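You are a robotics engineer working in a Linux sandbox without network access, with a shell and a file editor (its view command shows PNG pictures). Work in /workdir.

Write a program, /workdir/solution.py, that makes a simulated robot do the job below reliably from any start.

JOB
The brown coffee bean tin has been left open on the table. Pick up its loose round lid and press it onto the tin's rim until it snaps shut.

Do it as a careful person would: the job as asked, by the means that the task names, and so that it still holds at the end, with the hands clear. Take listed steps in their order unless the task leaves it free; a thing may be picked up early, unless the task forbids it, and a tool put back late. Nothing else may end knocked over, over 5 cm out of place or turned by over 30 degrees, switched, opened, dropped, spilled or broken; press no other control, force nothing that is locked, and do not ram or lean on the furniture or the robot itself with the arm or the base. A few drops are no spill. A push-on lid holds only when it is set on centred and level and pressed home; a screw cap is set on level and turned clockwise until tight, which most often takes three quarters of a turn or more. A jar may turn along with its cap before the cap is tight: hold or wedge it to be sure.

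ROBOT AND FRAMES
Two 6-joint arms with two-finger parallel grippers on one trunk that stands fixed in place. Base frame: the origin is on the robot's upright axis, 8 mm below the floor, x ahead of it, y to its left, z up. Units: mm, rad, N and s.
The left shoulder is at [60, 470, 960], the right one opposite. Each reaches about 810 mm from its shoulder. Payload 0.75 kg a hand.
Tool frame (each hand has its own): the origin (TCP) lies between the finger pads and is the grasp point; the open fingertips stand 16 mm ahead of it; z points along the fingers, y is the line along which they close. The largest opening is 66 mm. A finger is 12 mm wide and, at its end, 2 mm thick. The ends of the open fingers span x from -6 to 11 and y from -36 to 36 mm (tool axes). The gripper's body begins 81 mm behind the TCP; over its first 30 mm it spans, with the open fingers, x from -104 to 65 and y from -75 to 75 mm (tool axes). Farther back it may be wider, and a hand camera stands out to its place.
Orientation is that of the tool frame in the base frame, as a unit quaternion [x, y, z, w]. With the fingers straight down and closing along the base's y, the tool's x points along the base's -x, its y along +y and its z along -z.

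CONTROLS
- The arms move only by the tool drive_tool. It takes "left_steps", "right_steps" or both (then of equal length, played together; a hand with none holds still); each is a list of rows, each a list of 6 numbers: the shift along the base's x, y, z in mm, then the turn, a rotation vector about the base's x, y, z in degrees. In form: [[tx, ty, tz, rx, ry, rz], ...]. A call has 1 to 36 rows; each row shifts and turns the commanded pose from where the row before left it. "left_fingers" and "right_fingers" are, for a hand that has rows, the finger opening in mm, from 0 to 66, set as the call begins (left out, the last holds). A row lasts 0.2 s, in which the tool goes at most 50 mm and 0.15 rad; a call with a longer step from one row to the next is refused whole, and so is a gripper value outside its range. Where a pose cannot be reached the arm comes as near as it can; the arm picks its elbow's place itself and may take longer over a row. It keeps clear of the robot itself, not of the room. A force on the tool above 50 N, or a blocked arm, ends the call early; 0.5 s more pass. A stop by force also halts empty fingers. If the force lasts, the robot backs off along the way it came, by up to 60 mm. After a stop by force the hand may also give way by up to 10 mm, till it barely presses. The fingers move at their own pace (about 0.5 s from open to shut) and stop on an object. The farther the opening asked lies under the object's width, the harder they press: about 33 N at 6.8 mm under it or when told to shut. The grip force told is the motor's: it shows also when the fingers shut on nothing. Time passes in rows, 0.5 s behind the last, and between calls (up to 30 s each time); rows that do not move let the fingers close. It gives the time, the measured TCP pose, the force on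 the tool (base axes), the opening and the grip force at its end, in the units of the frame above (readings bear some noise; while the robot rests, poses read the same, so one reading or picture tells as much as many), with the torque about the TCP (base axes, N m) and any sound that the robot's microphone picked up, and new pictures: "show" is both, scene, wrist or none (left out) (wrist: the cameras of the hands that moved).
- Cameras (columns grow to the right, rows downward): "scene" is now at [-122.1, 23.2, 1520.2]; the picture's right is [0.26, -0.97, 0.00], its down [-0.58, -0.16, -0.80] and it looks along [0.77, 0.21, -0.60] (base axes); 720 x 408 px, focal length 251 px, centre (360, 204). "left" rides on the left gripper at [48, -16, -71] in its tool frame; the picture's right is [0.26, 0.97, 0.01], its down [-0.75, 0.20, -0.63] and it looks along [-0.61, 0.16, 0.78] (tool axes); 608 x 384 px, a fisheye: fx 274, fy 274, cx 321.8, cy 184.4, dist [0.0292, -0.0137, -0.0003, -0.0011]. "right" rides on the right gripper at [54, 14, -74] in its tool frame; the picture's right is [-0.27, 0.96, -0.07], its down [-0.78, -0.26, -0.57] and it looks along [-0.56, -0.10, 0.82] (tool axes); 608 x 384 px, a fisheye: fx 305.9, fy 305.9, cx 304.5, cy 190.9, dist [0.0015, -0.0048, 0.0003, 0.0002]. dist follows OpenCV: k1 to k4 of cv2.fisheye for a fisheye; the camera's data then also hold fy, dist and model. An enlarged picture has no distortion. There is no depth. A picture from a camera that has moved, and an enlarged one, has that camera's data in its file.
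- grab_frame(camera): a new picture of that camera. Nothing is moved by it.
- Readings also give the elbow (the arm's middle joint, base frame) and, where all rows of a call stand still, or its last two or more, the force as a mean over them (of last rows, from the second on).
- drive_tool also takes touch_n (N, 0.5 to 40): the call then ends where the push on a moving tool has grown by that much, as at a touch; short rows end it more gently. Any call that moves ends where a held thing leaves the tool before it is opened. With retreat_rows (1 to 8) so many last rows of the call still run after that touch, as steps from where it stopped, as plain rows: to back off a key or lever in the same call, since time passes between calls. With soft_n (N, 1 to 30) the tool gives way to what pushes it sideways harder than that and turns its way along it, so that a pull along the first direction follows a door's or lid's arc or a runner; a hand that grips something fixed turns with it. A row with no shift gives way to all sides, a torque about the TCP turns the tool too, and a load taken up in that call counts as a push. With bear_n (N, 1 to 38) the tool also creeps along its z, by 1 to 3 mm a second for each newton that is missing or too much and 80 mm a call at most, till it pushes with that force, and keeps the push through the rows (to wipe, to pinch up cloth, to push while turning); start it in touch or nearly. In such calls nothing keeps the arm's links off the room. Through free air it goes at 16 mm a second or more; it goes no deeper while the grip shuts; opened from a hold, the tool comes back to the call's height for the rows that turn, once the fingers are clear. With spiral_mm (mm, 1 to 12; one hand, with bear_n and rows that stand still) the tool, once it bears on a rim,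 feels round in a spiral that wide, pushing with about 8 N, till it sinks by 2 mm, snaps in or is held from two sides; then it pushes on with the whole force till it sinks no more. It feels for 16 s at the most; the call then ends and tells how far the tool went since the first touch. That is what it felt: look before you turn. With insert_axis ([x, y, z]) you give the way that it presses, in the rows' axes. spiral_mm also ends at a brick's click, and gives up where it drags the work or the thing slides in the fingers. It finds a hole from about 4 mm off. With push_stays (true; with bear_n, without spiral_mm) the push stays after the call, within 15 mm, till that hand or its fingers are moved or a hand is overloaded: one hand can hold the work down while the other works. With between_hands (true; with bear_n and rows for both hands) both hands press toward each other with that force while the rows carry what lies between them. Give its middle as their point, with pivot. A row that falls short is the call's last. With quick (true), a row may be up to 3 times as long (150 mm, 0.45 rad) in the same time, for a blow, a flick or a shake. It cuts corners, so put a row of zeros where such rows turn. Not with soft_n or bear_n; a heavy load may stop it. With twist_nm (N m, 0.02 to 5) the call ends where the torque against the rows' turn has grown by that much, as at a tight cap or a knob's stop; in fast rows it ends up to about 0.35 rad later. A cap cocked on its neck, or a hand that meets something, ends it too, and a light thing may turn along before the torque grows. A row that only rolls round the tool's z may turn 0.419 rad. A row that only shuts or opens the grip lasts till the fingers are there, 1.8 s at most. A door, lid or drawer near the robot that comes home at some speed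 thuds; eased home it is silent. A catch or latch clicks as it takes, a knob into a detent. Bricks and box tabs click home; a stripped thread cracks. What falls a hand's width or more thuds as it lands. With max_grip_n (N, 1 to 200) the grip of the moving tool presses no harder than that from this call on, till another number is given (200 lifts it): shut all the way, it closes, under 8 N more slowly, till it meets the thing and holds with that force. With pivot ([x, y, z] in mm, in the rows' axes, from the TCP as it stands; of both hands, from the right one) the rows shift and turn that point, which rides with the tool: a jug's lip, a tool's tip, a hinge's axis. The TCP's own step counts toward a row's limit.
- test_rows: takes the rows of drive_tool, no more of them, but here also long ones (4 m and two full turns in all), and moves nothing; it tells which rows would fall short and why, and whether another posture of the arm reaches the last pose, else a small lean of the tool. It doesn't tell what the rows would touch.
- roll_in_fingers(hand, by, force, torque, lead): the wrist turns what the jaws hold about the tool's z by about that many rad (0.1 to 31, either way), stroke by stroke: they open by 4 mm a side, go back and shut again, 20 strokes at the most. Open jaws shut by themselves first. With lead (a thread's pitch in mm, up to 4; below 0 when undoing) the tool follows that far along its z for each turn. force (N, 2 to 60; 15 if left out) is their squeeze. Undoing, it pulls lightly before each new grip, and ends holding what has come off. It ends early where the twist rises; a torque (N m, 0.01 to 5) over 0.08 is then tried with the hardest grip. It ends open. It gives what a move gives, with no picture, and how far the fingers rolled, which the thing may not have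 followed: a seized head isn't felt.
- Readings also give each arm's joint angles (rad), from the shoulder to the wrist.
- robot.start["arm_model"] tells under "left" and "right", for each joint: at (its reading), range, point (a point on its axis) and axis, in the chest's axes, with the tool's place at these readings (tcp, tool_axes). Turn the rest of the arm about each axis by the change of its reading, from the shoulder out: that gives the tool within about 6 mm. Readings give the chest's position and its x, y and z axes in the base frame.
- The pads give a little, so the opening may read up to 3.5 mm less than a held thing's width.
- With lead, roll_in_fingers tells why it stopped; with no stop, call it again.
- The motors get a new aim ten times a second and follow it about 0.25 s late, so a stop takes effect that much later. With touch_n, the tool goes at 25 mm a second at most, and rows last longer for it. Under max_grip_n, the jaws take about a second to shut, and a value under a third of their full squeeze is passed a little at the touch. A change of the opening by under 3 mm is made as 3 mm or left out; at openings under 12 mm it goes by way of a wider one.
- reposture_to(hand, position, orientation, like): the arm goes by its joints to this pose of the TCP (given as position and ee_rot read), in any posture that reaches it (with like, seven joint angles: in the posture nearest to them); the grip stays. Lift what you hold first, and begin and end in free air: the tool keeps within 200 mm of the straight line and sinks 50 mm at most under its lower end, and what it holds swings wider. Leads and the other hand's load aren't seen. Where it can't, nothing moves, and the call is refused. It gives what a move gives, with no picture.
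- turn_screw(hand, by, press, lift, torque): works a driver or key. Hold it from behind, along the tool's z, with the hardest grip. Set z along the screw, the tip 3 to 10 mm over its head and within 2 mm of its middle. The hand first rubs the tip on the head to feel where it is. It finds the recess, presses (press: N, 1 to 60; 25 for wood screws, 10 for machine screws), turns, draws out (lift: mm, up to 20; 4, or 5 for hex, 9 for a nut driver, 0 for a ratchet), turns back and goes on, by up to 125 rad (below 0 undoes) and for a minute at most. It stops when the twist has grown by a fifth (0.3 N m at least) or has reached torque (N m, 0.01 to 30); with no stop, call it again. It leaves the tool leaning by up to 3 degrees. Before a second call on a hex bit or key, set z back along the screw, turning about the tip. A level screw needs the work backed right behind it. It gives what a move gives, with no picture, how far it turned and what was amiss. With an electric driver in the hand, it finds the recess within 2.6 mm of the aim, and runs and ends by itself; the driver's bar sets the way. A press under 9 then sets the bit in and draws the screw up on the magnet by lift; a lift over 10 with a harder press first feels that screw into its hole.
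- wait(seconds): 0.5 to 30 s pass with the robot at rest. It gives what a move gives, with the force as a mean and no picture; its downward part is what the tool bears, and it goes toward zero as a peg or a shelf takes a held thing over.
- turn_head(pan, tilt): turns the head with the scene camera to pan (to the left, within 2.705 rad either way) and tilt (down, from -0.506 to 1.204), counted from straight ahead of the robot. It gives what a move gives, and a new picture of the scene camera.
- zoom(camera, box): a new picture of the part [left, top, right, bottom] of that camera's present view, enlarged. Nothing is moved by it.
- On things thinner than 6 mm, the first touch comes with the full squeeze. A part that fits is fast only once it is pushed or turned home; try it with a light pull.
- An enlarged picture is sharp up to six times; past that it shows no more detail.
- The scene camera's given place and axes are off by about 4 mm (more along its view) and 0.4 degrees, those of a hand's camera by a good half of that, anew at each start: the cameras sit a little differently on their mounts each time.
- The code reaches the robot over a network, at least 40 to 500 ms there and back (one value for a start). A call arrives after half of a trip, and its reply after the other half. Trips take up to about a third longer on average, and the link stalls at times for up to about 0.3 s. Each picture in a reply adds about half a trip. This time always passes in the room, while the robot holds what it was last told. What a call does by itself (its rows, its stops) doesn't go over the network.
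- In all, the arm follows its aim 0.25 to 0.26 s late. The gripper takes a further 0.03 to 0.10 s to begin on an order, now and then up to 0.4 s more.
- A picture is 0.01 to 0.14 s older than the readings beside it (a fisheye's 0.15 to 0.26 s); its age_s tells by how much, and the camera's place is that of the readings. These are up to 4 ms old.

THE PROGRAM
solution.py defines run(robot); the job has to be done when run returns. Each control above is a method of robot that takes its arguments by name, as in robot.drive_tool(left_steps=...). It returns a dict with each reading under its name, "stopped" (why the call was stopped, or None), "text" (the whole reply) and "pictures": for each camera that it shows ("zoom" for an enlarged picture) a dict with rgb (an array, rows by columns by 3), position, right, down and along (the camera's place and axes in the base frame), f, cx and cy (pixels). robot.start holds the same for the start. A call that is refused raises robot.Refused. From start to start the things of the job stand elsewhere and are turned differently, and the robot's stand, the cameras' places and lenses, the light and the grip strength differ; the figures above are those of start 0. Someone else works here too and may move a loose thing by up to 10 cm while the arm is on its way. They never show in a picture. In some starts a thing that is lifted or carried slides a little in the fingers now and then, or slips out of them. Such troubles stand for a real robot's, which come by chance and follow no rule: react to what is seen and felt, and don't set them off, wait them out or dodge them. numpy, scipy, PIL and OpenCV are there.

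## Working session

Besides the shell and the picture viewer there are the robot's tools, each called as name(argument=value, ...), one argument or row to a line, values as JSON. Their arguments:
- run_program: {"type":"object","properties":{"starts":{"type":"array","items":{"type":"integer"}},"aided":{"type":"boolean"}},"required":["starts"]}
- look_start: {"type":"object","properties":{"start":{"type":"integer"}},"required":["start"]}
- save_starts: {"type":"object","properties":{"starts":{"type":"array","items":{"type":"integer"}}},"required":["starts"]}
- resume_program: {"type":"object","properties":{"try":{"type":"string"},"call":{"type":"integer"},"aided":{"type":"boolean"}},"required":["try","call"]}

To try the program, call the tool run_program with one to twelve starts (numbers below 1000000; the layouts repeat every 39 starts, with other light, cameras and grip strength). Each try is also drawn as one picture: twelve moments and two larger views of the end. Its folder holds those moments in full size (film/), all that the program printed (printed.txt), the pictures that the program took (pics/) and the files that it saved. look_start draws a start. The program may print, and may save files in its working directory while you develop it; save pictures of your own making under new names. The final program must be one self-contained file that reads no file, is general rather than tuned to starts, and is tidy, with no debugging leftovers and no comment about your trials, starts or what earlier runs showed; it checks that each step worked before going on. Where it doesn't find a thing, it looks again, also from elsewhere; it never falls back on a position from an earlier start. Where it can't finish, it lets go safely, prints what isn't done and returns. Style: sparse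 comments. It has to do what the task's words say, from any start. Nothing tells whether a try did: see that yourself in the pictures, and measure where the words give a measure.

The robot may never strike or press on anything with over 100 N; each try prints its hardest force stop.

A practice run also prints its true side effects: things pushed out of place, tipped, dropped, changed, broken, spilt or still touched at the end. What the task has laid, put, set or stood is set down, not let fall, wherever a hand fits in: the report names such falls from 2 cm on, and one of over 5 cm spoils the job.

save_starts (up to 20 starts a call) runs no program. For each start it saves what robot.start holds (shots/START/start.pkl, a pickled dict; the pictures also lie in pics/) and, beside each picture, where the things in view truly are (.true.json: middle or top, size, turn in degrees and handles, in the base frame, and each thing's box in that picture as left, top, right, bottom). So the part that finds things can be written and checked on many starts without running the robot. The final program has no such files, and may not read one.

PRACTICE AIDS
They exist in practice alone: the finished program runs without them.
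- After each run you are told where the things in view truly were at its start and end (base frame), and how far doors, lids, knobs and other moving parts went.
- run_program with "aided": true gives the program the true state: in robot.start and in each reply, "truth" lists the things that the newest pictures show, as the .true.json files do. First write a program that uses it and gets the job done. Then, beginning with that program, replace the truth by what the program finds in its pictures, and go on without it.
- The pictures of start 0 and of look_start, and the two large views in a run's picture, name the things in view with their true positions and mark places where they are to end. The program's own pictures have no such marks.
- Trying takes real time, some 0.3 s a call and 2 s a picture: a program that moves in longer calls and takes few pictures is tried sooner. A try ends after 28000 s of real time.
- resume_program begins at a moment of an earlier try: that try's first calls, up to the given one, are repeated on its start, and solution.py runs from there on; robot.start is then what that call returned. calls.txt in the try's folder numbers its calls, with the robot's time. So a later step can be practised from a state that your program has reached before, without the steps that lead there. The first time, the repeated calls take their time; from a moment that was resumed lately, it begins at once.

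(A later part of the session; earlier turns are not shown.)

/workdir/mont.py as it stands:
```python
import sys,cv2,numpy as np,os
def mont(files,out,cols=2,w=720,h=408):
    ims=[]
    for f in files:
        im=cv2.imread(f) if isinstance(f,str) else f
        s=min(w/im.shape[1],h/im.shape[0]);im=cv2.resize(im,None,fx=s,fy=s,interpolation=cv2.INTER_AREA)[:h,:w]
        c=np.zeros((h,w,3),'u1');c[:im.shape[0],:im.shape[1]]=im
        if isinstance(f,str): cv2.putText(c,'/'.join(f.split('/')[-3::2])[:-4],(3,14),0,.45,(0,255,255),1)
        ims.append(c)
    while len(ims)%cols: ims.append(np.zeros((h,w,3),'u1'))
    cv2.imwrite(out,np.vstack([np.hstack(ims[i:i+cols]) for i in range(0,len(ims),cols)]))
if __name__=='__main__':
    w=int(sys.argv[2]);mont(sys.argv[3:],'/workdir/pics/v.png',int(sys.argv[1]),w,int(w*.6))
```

View /workdir/pics/v.png

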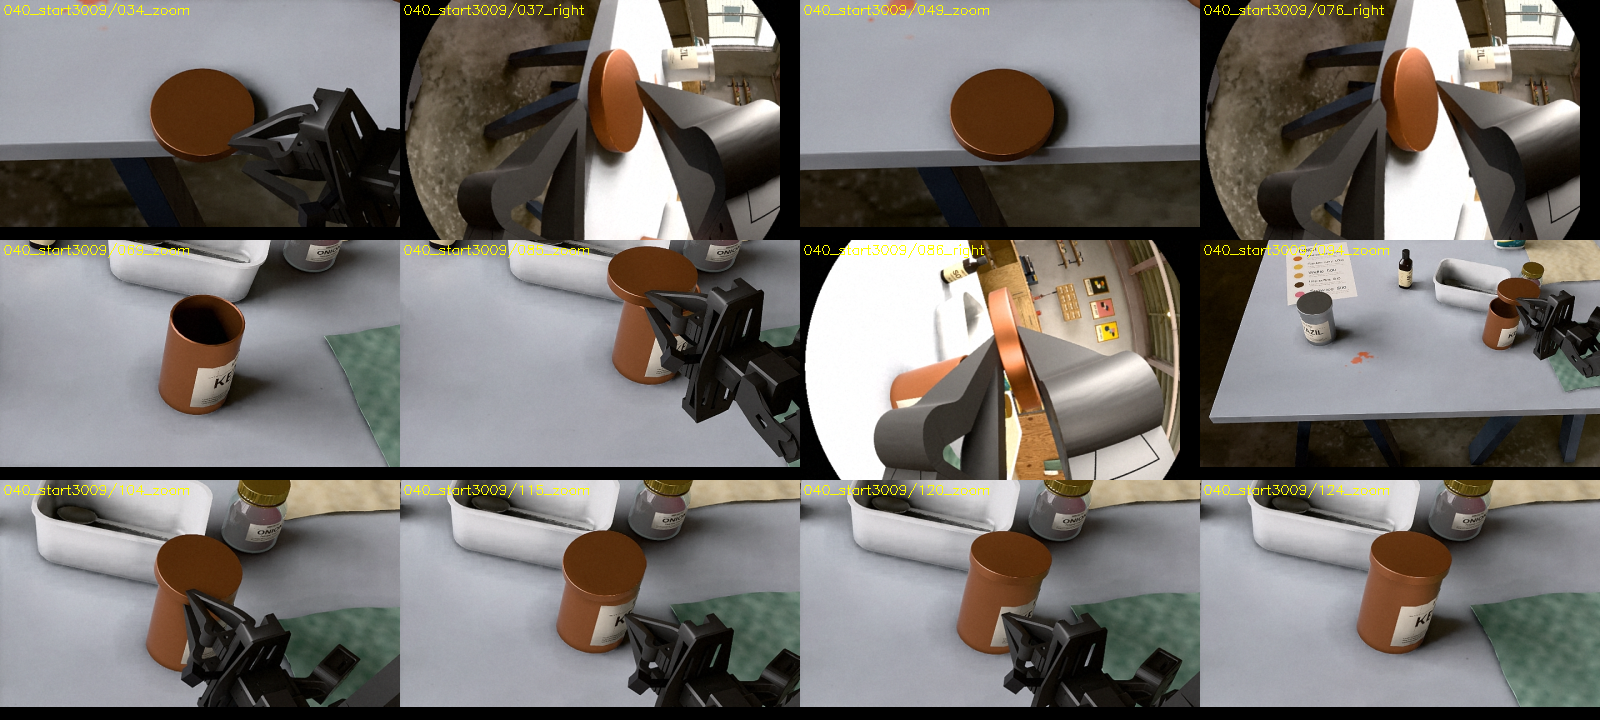

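run_program(
  starts=[3015,3016,3017,3018,3019,3020,3021,3022,3023,3024,3025,3026],
)

```text
start 3015: the program ran to its end; ended at 265 s after 110 calls; force stops 0; side effects: none; picture: runs/041_start3015/film.png
truly, at the start (base frame, mm): kenya bean tin middle [474.0, 45.0, 770.0], turned -125.0 degrees; table wiping cloth middle [307.0, -272.0, 713.0], its own corners [[292.0, -114.0, 713.0], [152.0, -281.0, 713.0], [320.0, -423.0, 713.0], [460.0, -256.0, 713.0]], 100% lying open; lid middle [596.0, 135.0, 718.0], turned -133.0 degrees
truly, at the end (base frame, mm): kenya bean tin middle [481.0, 36.0, 770.0], turned -126.0 degrees; table wiping cloth middle [307.0, -272.0, 713.0], its own corners [[292.0, -114.0, 713.0], [152.0, -281.0, 713.0], [320.0, -423.0, 713.0], [460.0, -256.0, 713.0]], 100% lying open; lid middle [634.0, -464.0, 796.0], turned -121.0 degrees
The lid has snapped shut on the tin.

start 3016: the program ran to its end; ended at 154 s after 77 calls; force stops 0; side effects: none; picture: runs/041_start3016/film.png
truly, at the start (base frame, mm): kenya bean tin middle [594.0, -124.0, 778.0], turned -101.0 degrees; lid middle [419.0, 139.0, 833.0], turned -21.0 degrees; brazil bean tin middle [419.0, 139.0, 778.0], turned -21.0 degrees; lid middle [477.0, -61.0, 726.0], turned 9.0 degrees
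truly, at the end (base frame, mm): kenya bean tin middle [601.0, -115.0, 778.0], turned -100.0 degrees; lid middle [419.0, 139.0, 833.0], turned -21.0 degrees
The lid has snapped shut on the tin.

start 3017: the program ran to its end; ended at 143 s after 76 calls; force stops 0; side effects: none; picture: runs/041_start3017/film.png
truly, at the start (base frame, mm): kenya bean tin middle [606.0, -144.0, 774.0], turned 116.0 degrees; lid middle [536.0, 44.0, 722.0], turned -99.0 degrees; lid middle [616.0, 257.0, 830.0], turned -29.0 degrees; brazil bean tin middle [616.0, 257.0, 774.0], turned -29.0 degrees; table wiping cloth middle [667.0, -438.0, 717.0], its own corners [[535.0, -349.0, 717.0], [575.0, -563.0, 717.0], [791.0, -524.0, 717.0], [752.0, -310.0, 717.0]], 100% lying open
truly, at the end (base frame, mm): kenya bean tin middle [612.0, -141.0, 774.0], turned 116.0 degrees
The lid has snapped shut on the tin.

start 3018: the program ran to its end; ended at 248 s after 106 calls; force stops 0; side effects: none; picture: runs/041_start3018/film.png
truly, at the start (base frame, mm): kenya bean tin middle [455.0, 48.0, 780.0], turned 138.0 degrees; lid middle [557.0, 87.0, 728.0], turned -167.0 degrees; lid middle [760.0, 155.0, 835.0], turned -92.0 degrees; table wiping cloth middle [252.0, -316.0, 722.0], its own corners [[239.0, -157.0, 723.0], [96.0, -322.0, 723.0], [262.0, -467.0, 723.0], [405.0, -302.0, 723.0]], 100% lying open; brazil bean tin middle [760.0, 155.0, 780.0], turned -92.0 degrees
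truly, at the end (base frame, mm): kenya bean tin middle [457.0, 47.0, 780.0], turned 138.0 degrees; lid middle [557.0, -489.0, 806.0], turned -105.0 degrees; table wiping cloth middle [252.0, -316.0, 722.0], its own corners [[239.0, -157.0, 723.0], [96.0, -322.0, 723.0], [262.0, -467.0, 723.0], [405.0, -302.0, 723.0]], 100% lying open; onion jar middle [557.0, -489.0, 766.0], turned -105.0 degrees; spray bottle trigger middle [700.0, -593.0, 947.0], turned to -0.0 degrees (shut 0.0, open 20.0)
truly, parts that move: spray bottle trigger turns from 0 (shut) to 20 (open) degrees: -0 at the start, -0 to -0 on the way, -0 at the end
The lid has snapped shut on the tin.

start 3019: the program ran to its end; ended at 168 s after 76 calls; force stops 0; side effects: none; picture: runs/041_start3019/film.png
truly, at the start (base frame, mm): kenya bean tin middle [582.0, -98.0, 784.0], turned -89.0 degrees; lid middle [461.0, 212.0, 839.0], turned -81.0 degrees; brazil bean tin middle [461.0, 212.0, 784.0], turned -81.0 degrees; lid middle [462.0, 16.0, 732.0], turned 3.0 degrees
truly, at the end (base frame, mm): kenya bean tin middle [587.0, -93.0, 784.0], turned -90.0 degrees; lid middle [461.0, 212.0, 839.0], turned -81.0 degrees; brazil bean tin middle [461.0, 212.0, 784.0], turned -81.0 degrees
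The lid has snapped shut on the tin.

start 3020: the program ran to its end; ended at 191 s after 84 calls; force stops 0; side effects: none; picture: runs/041_start3020/film.png
truly, at the start (base frame, mm): kenya bean tin middle [573.0, -174.0, 788.0], turned -21.0 degrees; lid middle [529.0, 69.0, 736.0], turned -134.0 degrees; lid middle [670.0, 162.0, 843.0], turned -90.0 degrees; brazil bean tin middle [670.0, 162.0, 788.0], turned -90.0 degrees
truly, at the end (base frame, mm): kenya bean tin middle [549.0, -212.0, 788.0], turned -16.0 degrees; lid middle [549.0, -212.0, 843.0], turned -143.0 degrees
The lid has snapped shut on the tin.

start 3021: the program ran to its end; ended at 140 s after 74 calls; force stops 0; side effects: none; picture: runs/041_start3021/film.png
truly, at the start (base frame, mm): kenya bean tin middle [630.0, -111.0, 773.0], turned -37.0 degrees; lid middle [484.0, 75.0, 721.0], turned -39.0 degrees; table wiping cloth middle [627.0, -410.0, 716.0], its own corners [[494.0, -322.0, 716.0], [536.0, -536.0, 716.0], [752.0, -495.0, 716.0], [710.0, -281.0, 716.0]], 100% lying open; lid middle [633.0, 218.0, 829.0], turned -119.0 degrees; brazil bean tin middle [633.0, 218.0, 773.0], turned -119.0 degrees
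truly, at the end (base frame, mm): kenya bean tin middle [630.0, -112.0, 773.0], turned -37.0 degrees
The lid has snapped shut on the tin.

start 3022: the program ran to its end; ended at 160 s after 78 calls; force stops 0; side effects: none; picture: runs/041_start3022/film.png
truly, at the start (base frame, mm): kenya bean tin middle [599.0, -203.0, 769.0], turned 125.0 degrees; lid middle [497.0, 35.0, 717.0], turned -79.0 degrees; table wiping cloth middle [611.0, -455.0, 712.0], its own corners [[482.0, -362.0, 712.0], [515.0, -577.0, 712.0], [733.0, -545.0, 712.0], [700.0, -330.0, 712.0]], 100% lying open; lid middle [684.0, 242.0, 825.0], turned -126.0 degrees; brazil bean tin middle [684.0, 242.0, 769.0], turned -126.0 degrees
truly, at the end (base frame, mm): kenya bean tin middle [605.0, -203.0, 769.0], turned 128.0 degrees
The lid has snapped shut on the tin.

start 3023: the program ran to its end; ended at 139 s after 77 calls; force stops 0; side effects: none; picture: runs/041_start3023/film.png
truly, at the start (base frame, mm): kenya bean tin middle [640.0, -204.0, 780.0], turned -175.0 degrees; lid middle [439.0, 152.0, 836.0], turned -71.0 degrees; brazil bean tin middle [439.0, 152.0, 780.0], turned -71.0 degrees; lid middle [533.0, -63.0, 728.0], turned 1.0 degrees
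truly, at the end (base frame, mm): kenya bean tin middle [648.0, -197.0, 780.0], turned -179.0 degrees; lid middle [439.0, 152.0, 836.0], turned -71.0 degrees
The lid has snapped shut on the tin.

start 3024: the program ran to its end; ended at 156 s after 76 calls; force stops 0; side effects: none; picture: runs/041_start3024/film.png
truly, at the start (base frame, mm): kenya bean tin middle [692.0, -197.0, 781.0], turned 113.0 degrees; lid middle [544.0, 40.0, 729.0], turned -50.0 degrees
truly, at the end (base frame, mm): kenya bean tin middle [696.0, -193.0, 781.0], turned 110.0 degrees
The lid has snapped shut on the tin.

start 3025: the program ran to its end; ended at 246 s after 146 calls; force stops 0; side effects: none; picture: runs/041_start3025/film.png
truly, at the start (base frame, mm): kenya bean tin middle [554.0, -95.0, 781.0], turned -11.0 degrees; lid middle [467.0, 222.0, 837.0], turned -10.0 degrees; lid middle [420.0, 70.0, 729.0], turned -51.0 degrees; brazil bean tin middle [467.0, 222.0, 781.0], turned -10.0 degrees
truly, at the end (base frame, mm): kenya bean tin middle [628.0, -155.0, 781.0], turned -11.0 degrees; lid middle [467.0, 222.0, 837.0], turned -10.0 degrees; brazil bean tin middle [467.0, 222.0, 781.0], turned -10.0 degrees
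Not done: the tin is not shut; the brown tin is not in sight.

start 3026: the program ran to its end; ended at 362 s after 157 calls; force stops 0; side effects: none; picture: runs/041_start3026/film.png
truly, at the start (base frame, mm): kenya bean tin middle [568.0, -130.0, 774.0], turned 9.0 degrees; lid middle [485.0, -25.0, 722.0], turned -102.0 degrees; lid middle [642.0, 271.0, 830.0], turned -144.0 degrees; brazil bean tin middle [642.0, 271.0, 774.0], turned -144.0 degrees
truly, at the end (base frame, mm): kenya bean tin middle [575.0, -126.0, 774.0], turned 14.0 degrees
The lid has snapped shut on the tin.
```

run_program(
  starts=[3027,3028,3029,3030,3031,3032,3033,3034,3035,3036,3037,3038],
)

```text
start 3027: the program ran to its end; ended at 291 s after 177 calls; force stops 0; side effects: none; picture: runs/042_start3027/film.png
truly, at the start (base frame, mm): kenya bean tin middle [591.0, -144.0, 774.0], turned -89.0 degrees; lid middle [535.0, 47.0, 722.0], turned -63.0 degrees
truly, at the end (base frame, mm): kenya bean tin middle [649.0, -172.0, 774.0], turned -86.0 degrees
Not done: the tin is not shut; the brown tin is not in sight.

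start 3028: the program ran to its end; ended at 174 s after 89 calls; force stops 0; side effects: none; picture: runs/042_start3028/film.png
truly, at the start (base frame, mm): kenya bean tin middle [544.0, -80.0, 777.0], turned 143.0 degrees; lid middle [619.0, 270.0, 832.0], turned -32.0 degrees; lid middle [539.0, 49.0, 725.0], turned -59.0 degrees; brazil bean tin middle [619.0, 270.0, 777.0], turned -32.0 degrees
truly, at the end (base frame, mm): kenya bean tin middle [558.0, -146.0, 777.0], turned 144.0 degrees; lid middle [619.0, 270.0, 832.0], turned -32.0 degrees
The lid has snapped shut on the tin.

start 3029: the program ran to its end; ended at 187 s after 102 calls; force stops 0; side effects: none; picture: runs/042_start3029/film.png
truly, at the start (base frame, mm): kenya bean tin middle [606.0, -142.0, 777.0], turned -158.0 degrees; lid middle [545.0, 31.0, 725.0], turned -121.0 degrees; lid middle [665.0, 149.0, 832.0], turned -40.0 degrees; brazil bean tin middle [665.0, 149.0, 777.0], turned -40.0 degrees
truly, at the end (base frame, mm): kenya bean tin middle [630.0, -131.0, 777.0], turned -156.0 degrees
The lid has snapped shut on the tin.

start 3030: the program ran to its end; ended at 211 s after 94 calls; force stops 0; side effects: none; picture: runs/042_start3030/film.png
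truly, at the start (base frame, mm): kenya bean tin middle [589.0, -182.0, 787.0], turned -79.0 degrees; lid middle [499.0, 144.0, 735.0], turned -98.0 degrees; lid middle [644.0, 254.0, 843.0], turned -55.0 degrees; brazil bean tin middle [644.0, 254.0, 787.0], turned -55.0 degrees
truly, at the end (base frame, mm): kenya bean tin middle [593.0, -183.0, 787.0], turned -76.0 degrees
The lid has snapped shut on the tin.

start 3031: the program ran to its end; ended at 164 s after 73 calls; force stops 0; side effects: none; picture: runs/042_start3031/film.png
truly, at the start (base frame, mm): kenya bean tin middle [556.0, -102.0, 771.0], turned -138.0 degrees; lid middle [479.0, 134.0, 719.0], turned -82.0 degrees; lid middle [606.0, 318.0, 826.0], turned -86.0 degrees; brazil bean tin middle [606.0, 318.0, 771.0], turned -86.0 degrees
truly, at the end (base frame, mm): kenya bean tin middle [561.0, -97.0, 771.0], turned -138.0 degrees; lid middle [606.0, 318.0, 826.0], turned -86.0 degrees
The lid has snapped shut on the tin.

start 3032: the program ran to its end; ended at 150 s after 76 calls; force stops 0; side effects: none; picture: runs/042_start3032/film.png
truly, at the start (base frame, mm): kenya bean tin middle [455.0, 7.0, 774.0], turned -166.0 degrees; table wiping cloth middle [198.0, -280.0, 717.0], its own corners [[192.0, -121.0, 717.0], [42.0, -279.0, 717.0], [201.0, -432.0, 717.0], [351.0, -274.0, 717.0]], 100% lying open; lid middle [515.0, 115.0, 722.0], turned -104.0 degrees; lid middle [724.0, 166.0, 830.0], turned -160.0 degrees; lid middle [495.0, -452.0, 800.0], turned -128.0 degrees; onion jar middle [495.0, -452.0, 760.0], turned -128.0 degrees
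truly, at the end (base frame, mm): kenya bean tin middle [459.0, 3.0, 774.0], turned -167.0 degrees; lid middle [495.0, -452.0, 800.0], turned -128.0 degrees; spray bottle trigger middle [631.0, -580.0, 942.0], turned to -0.0 degrees (shut 0.0, open 20.0); onion jar middle [495.0, -452.0, 760.0], turned -128.0 degrees; spray bottle middle [603.0, -604.0, 851.0], turned -140.0 degrees; linen napkin middle [411.0, -661.0, 717.0], its own corners [[416.0, -470.0, 717.0], [227.0, -648.0, 717.0], [404.0, -842.0, 717.0], [594.0, -664.0, 717.0]], 100% lying open; table wiping cloth middle [198.0, -280.0, 717.0], its own corners [[192.0, -121.0, 717.0], [42.0, -279.0, 717.0], [201.0, -432.0, 717.0], [351.0, -274.0, 717.0]], 100% lying open
truly, parts that move: spray bottle trigger turns from 0 (shut) to 20 (open) degrees: -0 at the start, -0 to -0 on the way, -0 at the end
The lid has snapped shut on the tin.

start 3033: the program ran to its end; ended at 168 s after 88 calls; force stops 0; side effects: none; picture: runs/042_start3033/film.png
truly, at the start (base frame, mm): kenya bean tin middle [570.0, -160.0, 783.0], turned 7.0 degrees; lid middle [516.0, 40.0, 731.0], turned -61.0 degrees
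truly, at the end (base frame, mm): kenya bean tin middle [507.0, -149.0, 783.0], turned 14.0 degrees
The lid has snapped shut on the tin.

start 3034: the program ran to its end; ended at 185 s after 86 calls; force stops 0; side effects: none; picture: runs/042_start3034/film.png
truly, at the start (base frame, mm): kenya bean tin middle [662.0, -254.0, 771.0], turned 151.0 degrees; lid middle [526.0, -5.0, 719.0], turned -111.0 degrees; table wiping cloth middle [658.0, -486.0, 714.0], its own corners [[526.0, -398.0, 714.0], [567.0, -612.0, 714.0], [783.0, -571.0, 714.0], [742.0, -357.0, 714.0]], 100% lying open
truly, at the end (base frame, mm): kenya bean tin middle [665.0, -248.0, 771.0], turned 152.0 degrees
The lid has snapped shut on the tin.

start 3035: the program ran to its end; ended at 169 s after 78 calls; force stops 0; side effects: none; picture: runs/042_start3035/film.png
truly, at the start (base frame, mm): kenya bean tin middle [585.0, -226.0, 776.0], turned 154.0 degrees; lid middle [486.0, 48.0, 724.0], turned -115.0 degrees
truly, at the end (base frame, mm): kenya bean tin middle [593.0, -222.0, 776.0], turned 157.0 degrees
The lid has snapped shut on the tin.

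start 3036: the program ran to its end; ended at 143 s after 80 calls; force stops 0; side effects: none; picture: runs/042_start3036/film.png
truly, at the start (base frame, mm): kenya bean tin middle [561.0, -96.0, 780.0], turned -121.0 degrees; lid middle [494.0, 18.0, 728.0], turned -66.0 degrees; lid middle [724.0, 250.0, 835.0], turned -70.0 degrees; brazil bean tin middle [724.0, 250.0, 780.0], turned -70.0 degrees
truly, at the end (base frame, mm): kenya bean tin middle [567.0, -91.0, 780.0], turned -123.0 degrees
The lid has snapped shut on the tin.

start 3037: the program ran to its end; ended at 144 s after 78 calls; force stops 0; side effects: none; picture: runs/042_start3037/film.png
truly, at the start (base frame, mm): kenya bean tin middle [565.0, -109.0, 770.0], turned -59.0 degrees; lid middle [633.0, 263.0, 825.0], turned -126.0 degrees; lid middle [567.0, 39.0, 718.0], turned -75.0 degrees; brazil bean tin middle [633.0, 263.0, 770.0], turned -126.0 degrees; table wiping cloth middle [695.0, -446.0, 713.0], its own corners [[563.0, -358.0, 713.0], [604.0, -572.0, 713.0], [820.0, -532.0, 713.0], [780.0, -318.0, 713.0]], 100% lying open
truly, at the end (base frame, mm): kenya bean tin middle [569.0, -99.0, 770.0], turned -59.0 degrees
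The lid has snapped shut on the tin.

start 3038: the program ran to its end; ended at 157 s after 74 calls; force stops 0; side effects: none; picture: runs/042_start3038/film.png
truly, at the start (base frame, mm): kenya bean tin middle [508.0, -103.0, 785.0], turned -178.0 degrees; lid middle [410.0, 216.0, 840.0], turned -88.0 degrees; brazil bean tin middle [410.0, 216.0, 785.0], turned -88.0 degrees; lid middle [385.0, 27.0, 733.0], turned -78.0 degrees
truly, at the end (base frame, mm): kenya bean tin middle [513.0, -98.0, 785.0], turned -179.0 degrees; lid middle [410.0, 216.0, 840.0], turned -88.0 degrees; brazil bean tin middle [410.0, 216.0, 785.0], turned -88.0 degrees; menu sheet middle [520.0, 551.0, 728.0], its own corners [[353.0, 479.0, 727.0], [532.0, 369.0, 727.0], [687.0, 623.0, 727.0], [508.0, 732.0, 727.0]], 100% lying open
The lid has snapped shut on the tin.
```

run_program(
  starts=[3039,3040,3041,48211,90517,155003,271828,314159,420042,577215,662607,845913],
)

```text
start 3039: the program ran to its end; ended at 142 s after 74 calls; force stops 0; side effects: none; picture: runs/043_start3039/film.png
truly, at the start (base frame, mm): kenya bean tin middle [426.0, 38.0, 786.0], turned -154.0 degrees; table wiping cloth middle [312.0, -197.0, 728.0], its own corners [[304.0, -39.0, 728.0], [156.0, -199.0, 728.0], [317.0, -349.0, 728.0], [465.0, -188.0, 728.0]], 100% lying open; lid middle [631.0, 214.0, 734.0], turned -137.0 degrees; lid middle [620.0, -371.0, 812.0], turned -98.0 degrees
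truly, at the end (base frame, mm): kenya bean tin middle [427.0, 35.0, 786.0], turned -154.0 degrees; lid middle [620.0, -371.0, 812.0], turned -98.0 degrees; linen napkin middle [532.0, -574.0, 728.0], its own corners [[534.0, -383.0, 728.0], [347.0, -565.0, 728.0], [528.0, -756.0, 728.0], [715.0, -574.0, 728.0]], 100% lying open
The lid has snapped shut on the tin.

start 3040: the program ran to its end; ended at 472 s after 199 calls; force stops 1, the hardest at 74 N; side effects: kenya tin/cap is still touched; picture: runs/043_start3040/film.png
truly, at the start (base frame, mm): kenya bean tin middle [509.0, -73.0, 775.0], turned 29.0 degrees; lid middle [416.0, 222.0, 831.0], turned 11.0 degrees; brazil bean tin middle [416.0, 222.0, 775.0], turned 11.0 degrees; lid middle [425.0, 14.0, 723.0], turned 18.0 degrees
truly, at the end (base frame, mm): kenya bean tin middle [509.0, -73.0, 775.0], turned 29.0 degrees; lid middle [307.0, -483.0, 1045.0], turned -16.0 degrees; lid middle [416.0, 222.0, 831.0], turned 11.0 degrees; brazil bean tin middle [416.0, 222.0, 775.0], turned 11.0 degrees; menu sheet middle [549.0, 541.0, 718.0], its own corners [[382.0, 471.0, 718.0], [560.0, 360.0, 718.0], [717.0, 612.0, 718.0], [539.0, 723.0, 718.0]], 100% lying open
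Not done: the tin is not shut; the lid is not in sight.

start 3041: the program ran to its end; ended at 137 s after 75 calls; force stops 0; side effects: none; picture: runs/043_start3041/film.png
truly, at the start (base frame, mm): kenya bean tin middle [570.0, -148.0, 777.0], turned 28.0 degrees; lid middle [489.0, 36.0, 725.0], turned -128.0 degrees; lid middle [710.0, 264.0, 832.0], turned -82.0 degrees; brazil bean tin middle [710.0, 264.0, 777.0], turned -82.0 degrees
truly, at the end (base frame, mm): kenya bean tin middle [573.0, -148.0, 777.0], turned 28.0 degrees
The lid has snapped shut on the tin.

start 48211: the program ran to its end; ended at 180 s after 95 calls; force stops 0; side effects: none; picture: runs/043_start48211/film.png
truly, at the start (base frame, mm): kenya bean tin middle [475.0, -265.0, 773.0], turned 50.0 degrees; lid middle [507.0, 35.0, 721.0], turned -57.0 degrees; lid middle [671.0, 92.0, 828.0], turned -149.0 degrees; table wiping cloth middle [596.0, -462.0, 715.0], its own corners [[473.0, -362.0, 715.0], [493.0, -579.0, 715.0], [712.0, -560.0, 715.0], [693.0, -343.0, 715.0]], 100% lying open; brazil bean tin middle [671.0, 92.0, 773.0], turned -149.0 degrees
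truly, at the end (base frame, mm): kenya bean tin middle [482.0, -260.0, 773.0], turned 51.0 degrees; lid middle [482.0, -260.0, 828.0], turned -41.0 degrees
The lid has snapped shut on the tin.

start 90517: the program ran to its end; ended at 157 s after 89 calls; force stops 0; side effects: none; picture: runs/043_start90517/film.png
truly, at the start (base frame, mm): kenya bean tin middle [509.0, -73.0, 775.0], turned 29.0 degrees; lid middle [416.0, 222.0, 831.0], turned 11.0 degrees; brazil bean tin middle [416.0, 222.0, 775.0], turned 11.0 degrees; lid middle [425.0, 14.0, 723.0], turned 18.0 degrees
truly, at the end (base frame, mm): kenya bean tin middle [551.0, -116.0, 775.0], turned 29.0 degrees; lid middle [416.0, 222.0, 831.0], turned 11.0 degrees; brazil bean tin middle [416.0, 222.0, 775.0], turned 11.0 degrees; menu sheet middle [549.0, 541.0, 718.0], its own corners [[382.0, 471.0, 718.0], [560.0, 360.0, 718.0], [717.0, 612.0, 718.0], [539.0, 723.0, 718.0]], 100% lying open
The lid has snapped shut on the tin.

start 155003: the program ran to its end; ended at 140 s after 78 calls; force stops 0; side effects: none; picture: runs/043_start155003/film.png
truly, at the start (base frame, mm): kenya bean tin middle [573.0, -174.0, 788.0], turned -21.0 degrees; lid middle [529.0, 69.0, 736.0], turned -134.0 degrees; lid middle [670.0, 162.0, 843.0], turned -90.0 degrees; brazil bean tin middle [670.0, 162.0, 788.0], turned -90.0 degrees
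truly, at the end (base frame, mm): kenya bean tin middle [578.0, -175.0, 788.0], turned -16.0 degrees
The lid has snapped shut on the tin.

start 271828: the program ran to its end; ended at 169 s after 76 calls; force stops 0; side effects: none; picture: runs/043_start271828/film.png
truly, at the start (base frame, mm): kenya bean tin middle [509.0, -73.0, 775.0], turned 29.0 degrees; lid middle [416.0, 222.0, 831.0], turned 11.0 degrees; brazil bean tin middle [416.0, 222.0, 775.0], turned 11.0 degrees; lid middle [425.0, 14.0, 723.0], turned 18.0 degrees
truly, at the end (base frame, mm): kenya bean tin middle [512.0, -65.0, 775.0], turned 29.0 degrees; lid middle [416.0, 222.0, 831.0], turned 11.0 degrees; brazil bean tin middle [416.0, 222.0, 775.0], turned 11.0 degrees; menu sheet middle [549.0, 541.0, 718.0], its own corners [[382.0, 471.0, 718.0], [560.0, 360.0, 718.0], [717.0, 612.0, 718.0], [539.0, 723.0, 718.0]], 100% lying open
The lid has snapped shut on the tin.

start 314159: the program ran to its end; ended at 149 s after 76 calls; force stops 0; side effects: none; picture: runs/043_start314159/film.png
truly, at the start (base frame, mm): kenya bean tin middle [606.0, -144.0, 774.0], turned 116.0 degrees; lid middle [536.0, 44.0, 722.0], turned -99.0 degrees; lid middle [616.0, 256.0, 830.0], turned -29.0 degrees; brazil bean tin middle [616.0, 256.0, 774.0], turned -29.0 degrees; table wiping cloth middle [667.0, -438.0, 717.0], its own corners [[535.0, -349.0, 717.0], [575.0, -564.0, 717.0], [791.0, -525.0, 717.0], [751.0, -310.0, 717.0]], 100% lying open
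truly, at the end (base frame, mm): kenya bean tin middle [617.0, -138.0, 774.0], turned 116.0 degrees
The lid has snapped shut on the tin.

start 420042: the program ran to its end; ended at 177 s after 78 calls; force stops 0; side effects: none; picture: runs/043_start420042/film.png
truly, at the start (base frame, mm): kenya bean tin middle [474.0, 45.0, 770.0], turned -125.0 degrees; lid middle [596.0, 135.0, 718.0], turned -133.0 degrees; table wiping cloth middle [307.0, -272.0, 713.0], its own corners [[292.0, -114.0, 713.0], [152.0, -281.0, 713.0], [320.0, -423.0, 713.0], [460.0, -256.0, 713.0]], 100% lying open
truly, at the end (base frame, mm): kenya bean tin middle [480.0, 40.0, 770.0], turned -126.0 degrees; table wiping cloth middle [307.0, -272.0, 713.0], its own corners [[292.0, -114.0, 713.0], [152.0, -281.0, 713.0], [320.0, -423.0, 713.0], [460.0, -256.0, 713.0]], 100% lying open; lid middle [634.0, -464.0, 796.0], turned -121.0 degrees
The lid has snapped shut on the tin.

start 577215: the program ran to its end; ended at 142 s after 77 calls; force stops 0; side effects: none; picture: runs/043_start577215/film.png
truly, at the start (base frame, mm): kenya bean tin middle [455.0, 48.0, 780.0], turned 138.0 degrees; lid middle [557.0, 87.0, 728.0], turned -167.0 degrees; table wiping cloth middle [252.0, -316.0, 722.0], its own corners [[239.0, -157.0, 723.0], [96.0, -322.0, 723.0], [262.0, -467.0, 723.0], [405.0, -302.0, 723.0]], 100% lying open
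truly, at the end (base frame, mm): kenya bean tin middle [459.0, 37.0, 780.0], turned 139.0 degrees; lid middle [557.0, -489.0, 806.0], turned -105.0 degrees; table wiping cloth middle [252.0, -316.0, 722.0], its own corners [[239.0, -157.0, 723.0], [96.0, -322.0, 723.0], [262.0, -467.0, 723.0], [405.0, -302.0, 723.0]], 100% lying open; onion jar middle [557.0, -489.0, 766.0], turned -105.0 degrees; spray bottle trigger middle [700.0, -593.0, 947.0], turned to -0.0 degrees (shut 0.0, open 20.0)
truly, parts that move: spray bottle trigger turns from 0 (shut) to 20 (open) degrees: -0 at the start, -0 to -0 on the way, -0 at the end
The lid has snapped shut on the tin.

start 662607: the program ran to its end; ended at 148 s after 77 calls; force stops 0; side effects: none; picture: runs/043_start662607/film.png
truly, at the start (base frame, mm): kenya bean tin middle [426.0, 38.0, 786.0], turned -154.0 degrees; table wiping cloth middle [312.0, -197.0, 728.0], its own corners [[304.0, -39.0, 728.0], [156.0, -199.0, 728.0], [317.0, -349.0, 728.0], [465.0, -188.0, 728.0]], 100% lying open; lid middle [631.0, 214.0, 734.0], turned -137.0 degrees; lid middle [822.0, 279.0, 841.0], turned -128.0 degrees; lid middle [620.0, -371.0, 812.0], turned -98.0 degrees
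truly, at the end (base frame, mm): kenya bean tin middle [433.0, 32.0, 786.0], turned -155.0 degrees; lid middle [620.0, -371.0, 812.0], turned -98.0 degrees; linen napkin middle [532.0, -574.0, 728.0], its own corners [[534.0, -383.0, 728.0], [347.0, -565.0, 728.0], [528.0, -756.0, 728.0], [715.0, -574.0, 728.0]], 100% lying open
The lid has snapped shut on the tin.

start 845913: the program ran to its end; ended at 146 s after 76 calls; force stops 0; side effects: none; picture: runs/043_start845913/film.png
truly, at the start (base frame, mm): kenya bean tin middle [474.0, -205.0, 778.0], turned -78.0 degrees; table wiping cloth middle [540.0, -541.0, 720.0], its own corners [[425.0, -431.0, 721.0], [427.0, -648.0, 721.0], [647.0, -648.0, 721.0], [645.0, -430.0, 721.0]], 100% lying open; lid middle [502.0, -32.0, 726.0], turned -129.0 degrees; lid middle [669.0, 194.0, 833.0], turned -88.0 degrees; brazil bean tin middle [669.0, 194.0, 778.0], turned -88.0 degrees
truly, at the end (base frame, mm): kenya bean tin middle [479.0, -203.0, 778.0], turned -73.0 degrees; lid middle [479.0, -203.0, 833.0], turned -115.0 degrees; table wiping cloth middle [540.0, -541.0, 720.0], its own corners [[425.0, -431.0, 721.0], [427.0, -648.0, 721.0], [647.0, -648.0, 721.0], [645.0, -430.0, 721.0]], 100% lying open
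The lid has snapped shut on the tin.
```

View /workdir/runs/041_start3025/film.png

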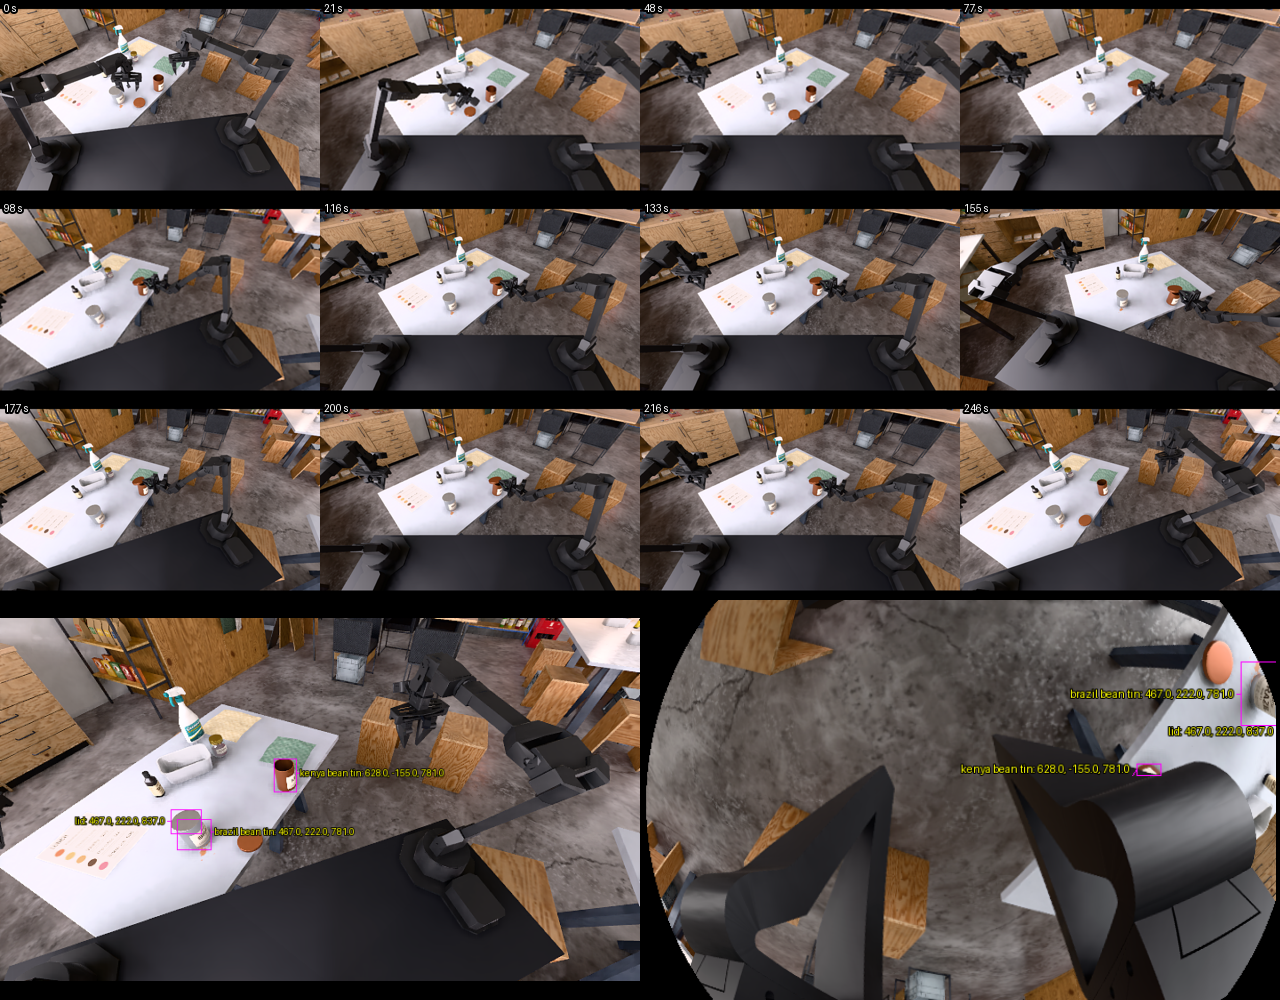

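View /workdir/runs/043_start3040/film.png

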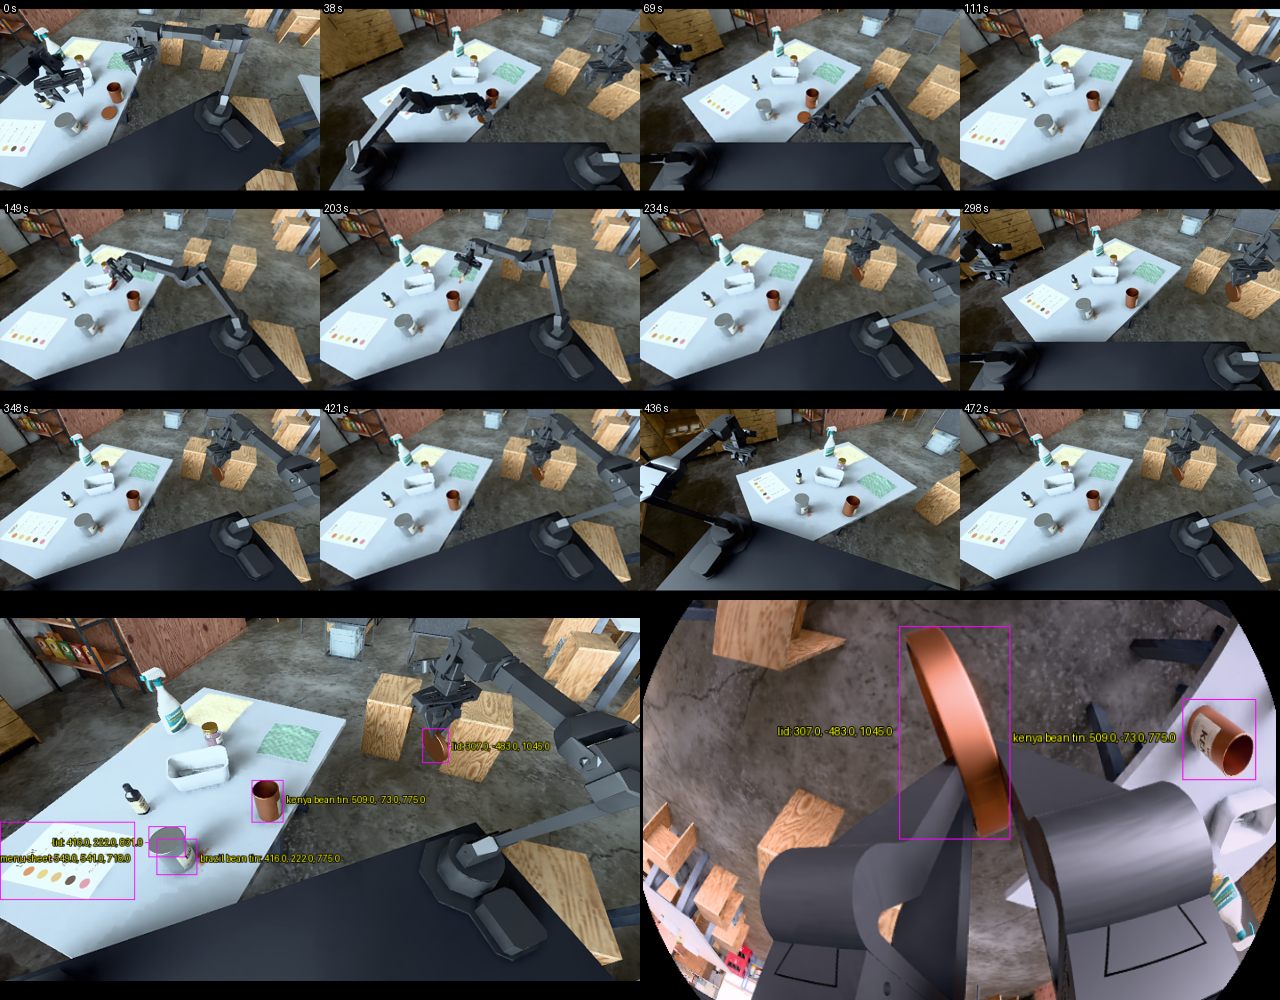

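```bash
cd /workdir && for d in 041_start3025 042_start3027 043_start3040; do echo $d; ls runs/$d/pics | grep png | head -60| sed 's/.png//' | tr '\n' ' '; echo; done
```

```text
041_start3025
000_left 000_right 000_scene 006_scene 007_zoom 008_zoom 009_zoom 013_left 015_left 026_left 029_zoom 030_zoom 031_zoom 032_zoom 035_zoom 036_right 038_right 047_zoom 048_right 051_right 053_right 057_zoom 058_zoom 059_scene 060_zoom 061_zoom 062_scene 063_zoom 064_zoom 068_scene 069_zoom 070_zoom 071_scene 072_zoom 073_zoom 074_scene 075_zoom 076_zoom 079_scene 080_zoom 081_zoom 082_scene 083_zoom 084_zoom 085_scene 086_zoom 087_zoom 090_scene 091_zoom 092_zoom 093_scene 094_zoom 095_zoom 096_scene 097_zoom 098_zoom 101_scene 102_zoom 103_zoom 104_scene 
042_start3027
000_left 000_right 000_scene 006_scene 007_zoom 008_zoom 009_zoom 013_left 015_left 027_left 029_left 032_left 035_zoom 036_zoom 037_zoom 040_left 042_left 049_left 052_zoom 053_zoom 054_zoom 055_zoom 058_left 060_left 067_left 070_zoom 071_zoom 072_zoom 073_zoom 076_zoom 077_right 079_right 087_zoom 088_right 091_right 093_right 097_zoom 098_zoom 099_scene 100_zoom 101_zoom 102_scene 103_zoom 104_zoom 107_scene 108_zoom 109_zoom 110_scene 111_zoom 112_zoom 113_scene 114_zoom 115_zoom 118_scene 119_zoom 120_zoom 121_scene 122_zoom 123_zoom 124_scene 
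043_start3040
000_left 000_right 000_scene 006_scene 007_zoom 008_zoom 009_zoom 013_left 015_left 025_left 028_zoom 029_zoom 030_zoom 031_zoom 034_zoom 035_right 037_right 048_zoom 049_zoom 050_scene 051_zoom 052_zoom 053_scene 054_zoom 055_zoom 058_right 063_left 067_right 070_scene 071_zoom 072_zoom 073_scene 074_zoom 075_zoom 076_scene 077_zoom 078_zoom 081_right 085_right 089_right 091_scene 092_zoom 093_zoom 094_scene 095_zoom 096_zoom 097_scene 098_zoom 099_zoom 101_right 105_left 109_right 111_scene 112_zoom 113_zoom 114_scene 115_zoom 116_zoom 117_scene 118_zoom 
```

```bash
cd /workdir && sed -n 26,42p runs/043_start3040/calls.txt | tr '\n' ';'; ls runs/043_start3040 runs/043_start3040/film; P=runs/043_start3040/pics; Q=runs/042_start3027/pics; python3 mont.py 3 520 $P/031_zoom.png $P/034_zoom.png $P/037_right.png $Q/087_zoom.png $Q/097_zoom.png $Q/027_left.png
```

```text
26 57.0 s drive_tool;27 57.0 s zoom;28 57.3 s grab_frame;29 59.2 s drive_tool;30 59.2 s grab_frame;31 61.4 s drive_tool;32 63.4 s drive_tool;33 65.2 s drive_tool;34 66.5 s drive_tool;35 68.6 s drive_tool;36 76.1 s drive_tool;37 76.9 s reposture_to;38 76.9 s zoom;39 77.0 s zoom;40 80.9 s turn_head;41 81.0 s zoom;42 81.0 s zoom;runs/043_start3040:
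calls.txt
film
film.png
pics
printed.txt
solution.py

runs/043_start3040/film:
00_0s.png
01_38s.png
02_69s.png
03_111s.png
04_149s.png
05_203s.png
06_234s.png
07_298s.png
08_348s.png
09_421s.png
10_436s.png
11_472s.png
```

View /workdir/pics/v.png

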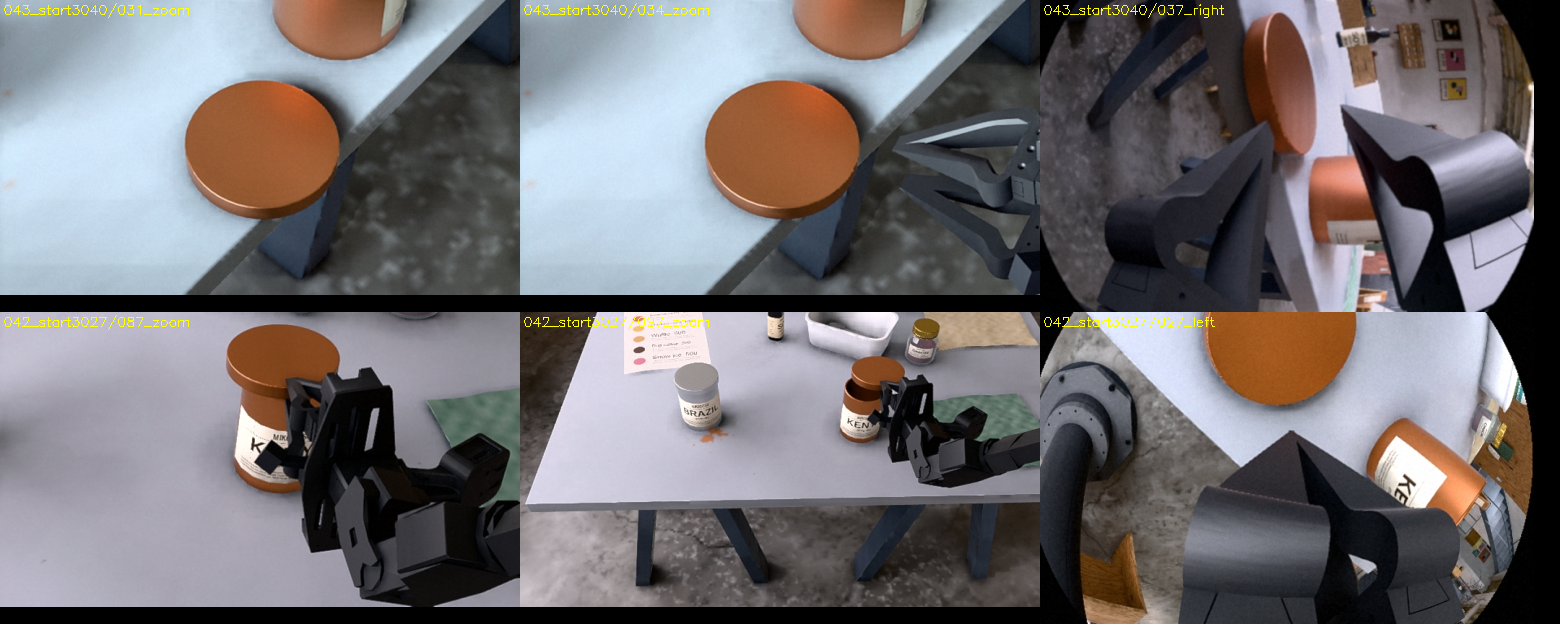

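```bash
cd /workdir && cat > probe.py <<'E'
def run(robot):
    print("\n".join(l for l in robot.start["text"].splitlines() if not l.startswith(("left_","chest","head"))))
    print([(x["name"],x["centre"],x["tilt"]) for x in robot.start.get("truth",[])])
    r=robot.grab_frame(camera="right")
    print([(x["name"],x["centre"],x["tilt"]) for x in r.get("truth",[])])
    r=robot.zoom(camera="scene",box=[330,205,470,295])
    print([(x["name"],x["centre"],x["tilt"]) for x in r.get("truth",[])])
E
cp probe.py solution.py
```

```text
(no output)
```

resume_program(
  try="043_start3040",
  call=32,
  aided=true,
)

```text
start 3040: the program crashed; ended at 63 s after 0 calls; force stops 0; side effects: none; picture: runs/044_start3040/film.png
truly, at the start (base frame, mm): kenya bean tin middle [509.0, -73.0, 775.0], turned 29.0 degrees; lid middle [416.0, 222.0, 831.0], turned 11.0 degrees; brazil bean tin middle [416.0, 222.0, 775.0], turned 11.0 degrees; lid middle [425.0, 14.0, 723.0], turned 18.0 degrees
truly, at the end (base frame, mm): kenya bean tin middle [509.0, -73.0, 775.0], turned 29.0 degrees; lid middle [398.0, -22.0, 723.0], turned 18.0 degrees; brazil bean tin middle [416.0, 222.0, 775.0], turned 11.0 degrees; lid middle [416.0, 222.0, 831.0], turned 11.0 degrees; cutlery tub middle [762.0, 126.0, 756.0], turned -90.0 degrees; menu sheet middle [549.0, 541.0, 718.0], its own corners [[382.0, 471.0, 718.0], [560.0, 360.0, 718.0], [717.0, 612.0, 718.0], [539.0, 723.0, 718.0]], 100% lying open
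time_s: 63.4
right_position: [387.3, -67.3, 718.4]
right_ee_rot: [0.215, 0.752, 0.601, 0.164]
right_force: [-19.6, -26.7, 21.2]
right_ft_torque: [0.09, -0.15, 0.15]
right_grip_width: 30.7
right_grip_force: 0.0
right_joint angles: [0.806, 1.038, 0.0, 1.974, -0.227, -1.218, 1.613]
right_elbow: [260.2, -262.2, 1061.0]
right joints allow a turn about the tool's z of: [1.396, -4.538]
Traceback (most recent call last):
  File "solution.py", line 3, in run
    print([(x["name"],x["centre"],x["tilt"]) for x in robot.start.get("truth",[])])
                                  ~^^^^^^^^
KeyError: 'tilt'
```

resume_program(
  try="043_start3040",
  call=34,
  aided=true,
)

```text
start 3040: the program crashed; ended at 67 s after 0 calls; force stops 0; side effects: kenya tin/cap is still touched; picture: runs/045_start3040/film.png
truly, at the start (base frame, mm): kenya bean tin middle [509.0, -73.0, 775.0], turned 29.0 degrees; lid middle [416.0, 222.0, 831.0], turned 11.0 degrees; brazil bean tin middle [416.0, 222.0, 775.0], turned 11.0 degrees; lid middle [425.0, 14.0, 723.0], turned 18.0 degrees
truly, at the end (base frame, mm): kenya bean tin middle [509.0, -73.0, 775.0], turned 29.0 degrees; lid middle [397.0, -22.0, 724.0], turned 18.0 degrees; brazil bean tin middle [416.0, 222.0, 775.0], turned 11.0 degrees; lid middle [416.0, 222.0, 831.0], turned 11.0 degrees; cutlery tub middle [762.0, 126.0, 756.0], turned -90.0 degrees; menu sheet middle [549.0, 541.0, 718.0], its own corners [[382.0, 471.0, 718.0], [560.0, 360.0, 718.0], [717.0, 612.0, 718.0], [539.0, 723.0, 718.0]], 100% lying open
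time_s: 66.5
right_position: [385.0, -67.8, 722.2]
right_ee_rot: [0.222, 0.762, 0.587, 0.159]
right_force: [2.6, -1.6, -12.6]
right_mean force: [2.17, -0.74, -14.93]
right_ft_torque: [-0.12, 0.01, 0.05]
right_grip_width: 13.5
right_grip_force: 33.2
right_joint angles: [0.813, 1.002, 0.0, 1.998, -0.222, -1.169, 1.621]
right_elbow: [256.0, -262.8, 1070.9]
right joints allow a turn about the tool's z of: [1.396, -4.538]
Traceback (most recent call last):
  File "solution.py", line 3, in run
    print([(x["name"],x["centre"],x["tilt"]) for x in robot.start.get("truth",[])])
                                  ~^^^^^^^^
KeyError: 'tilt'
```

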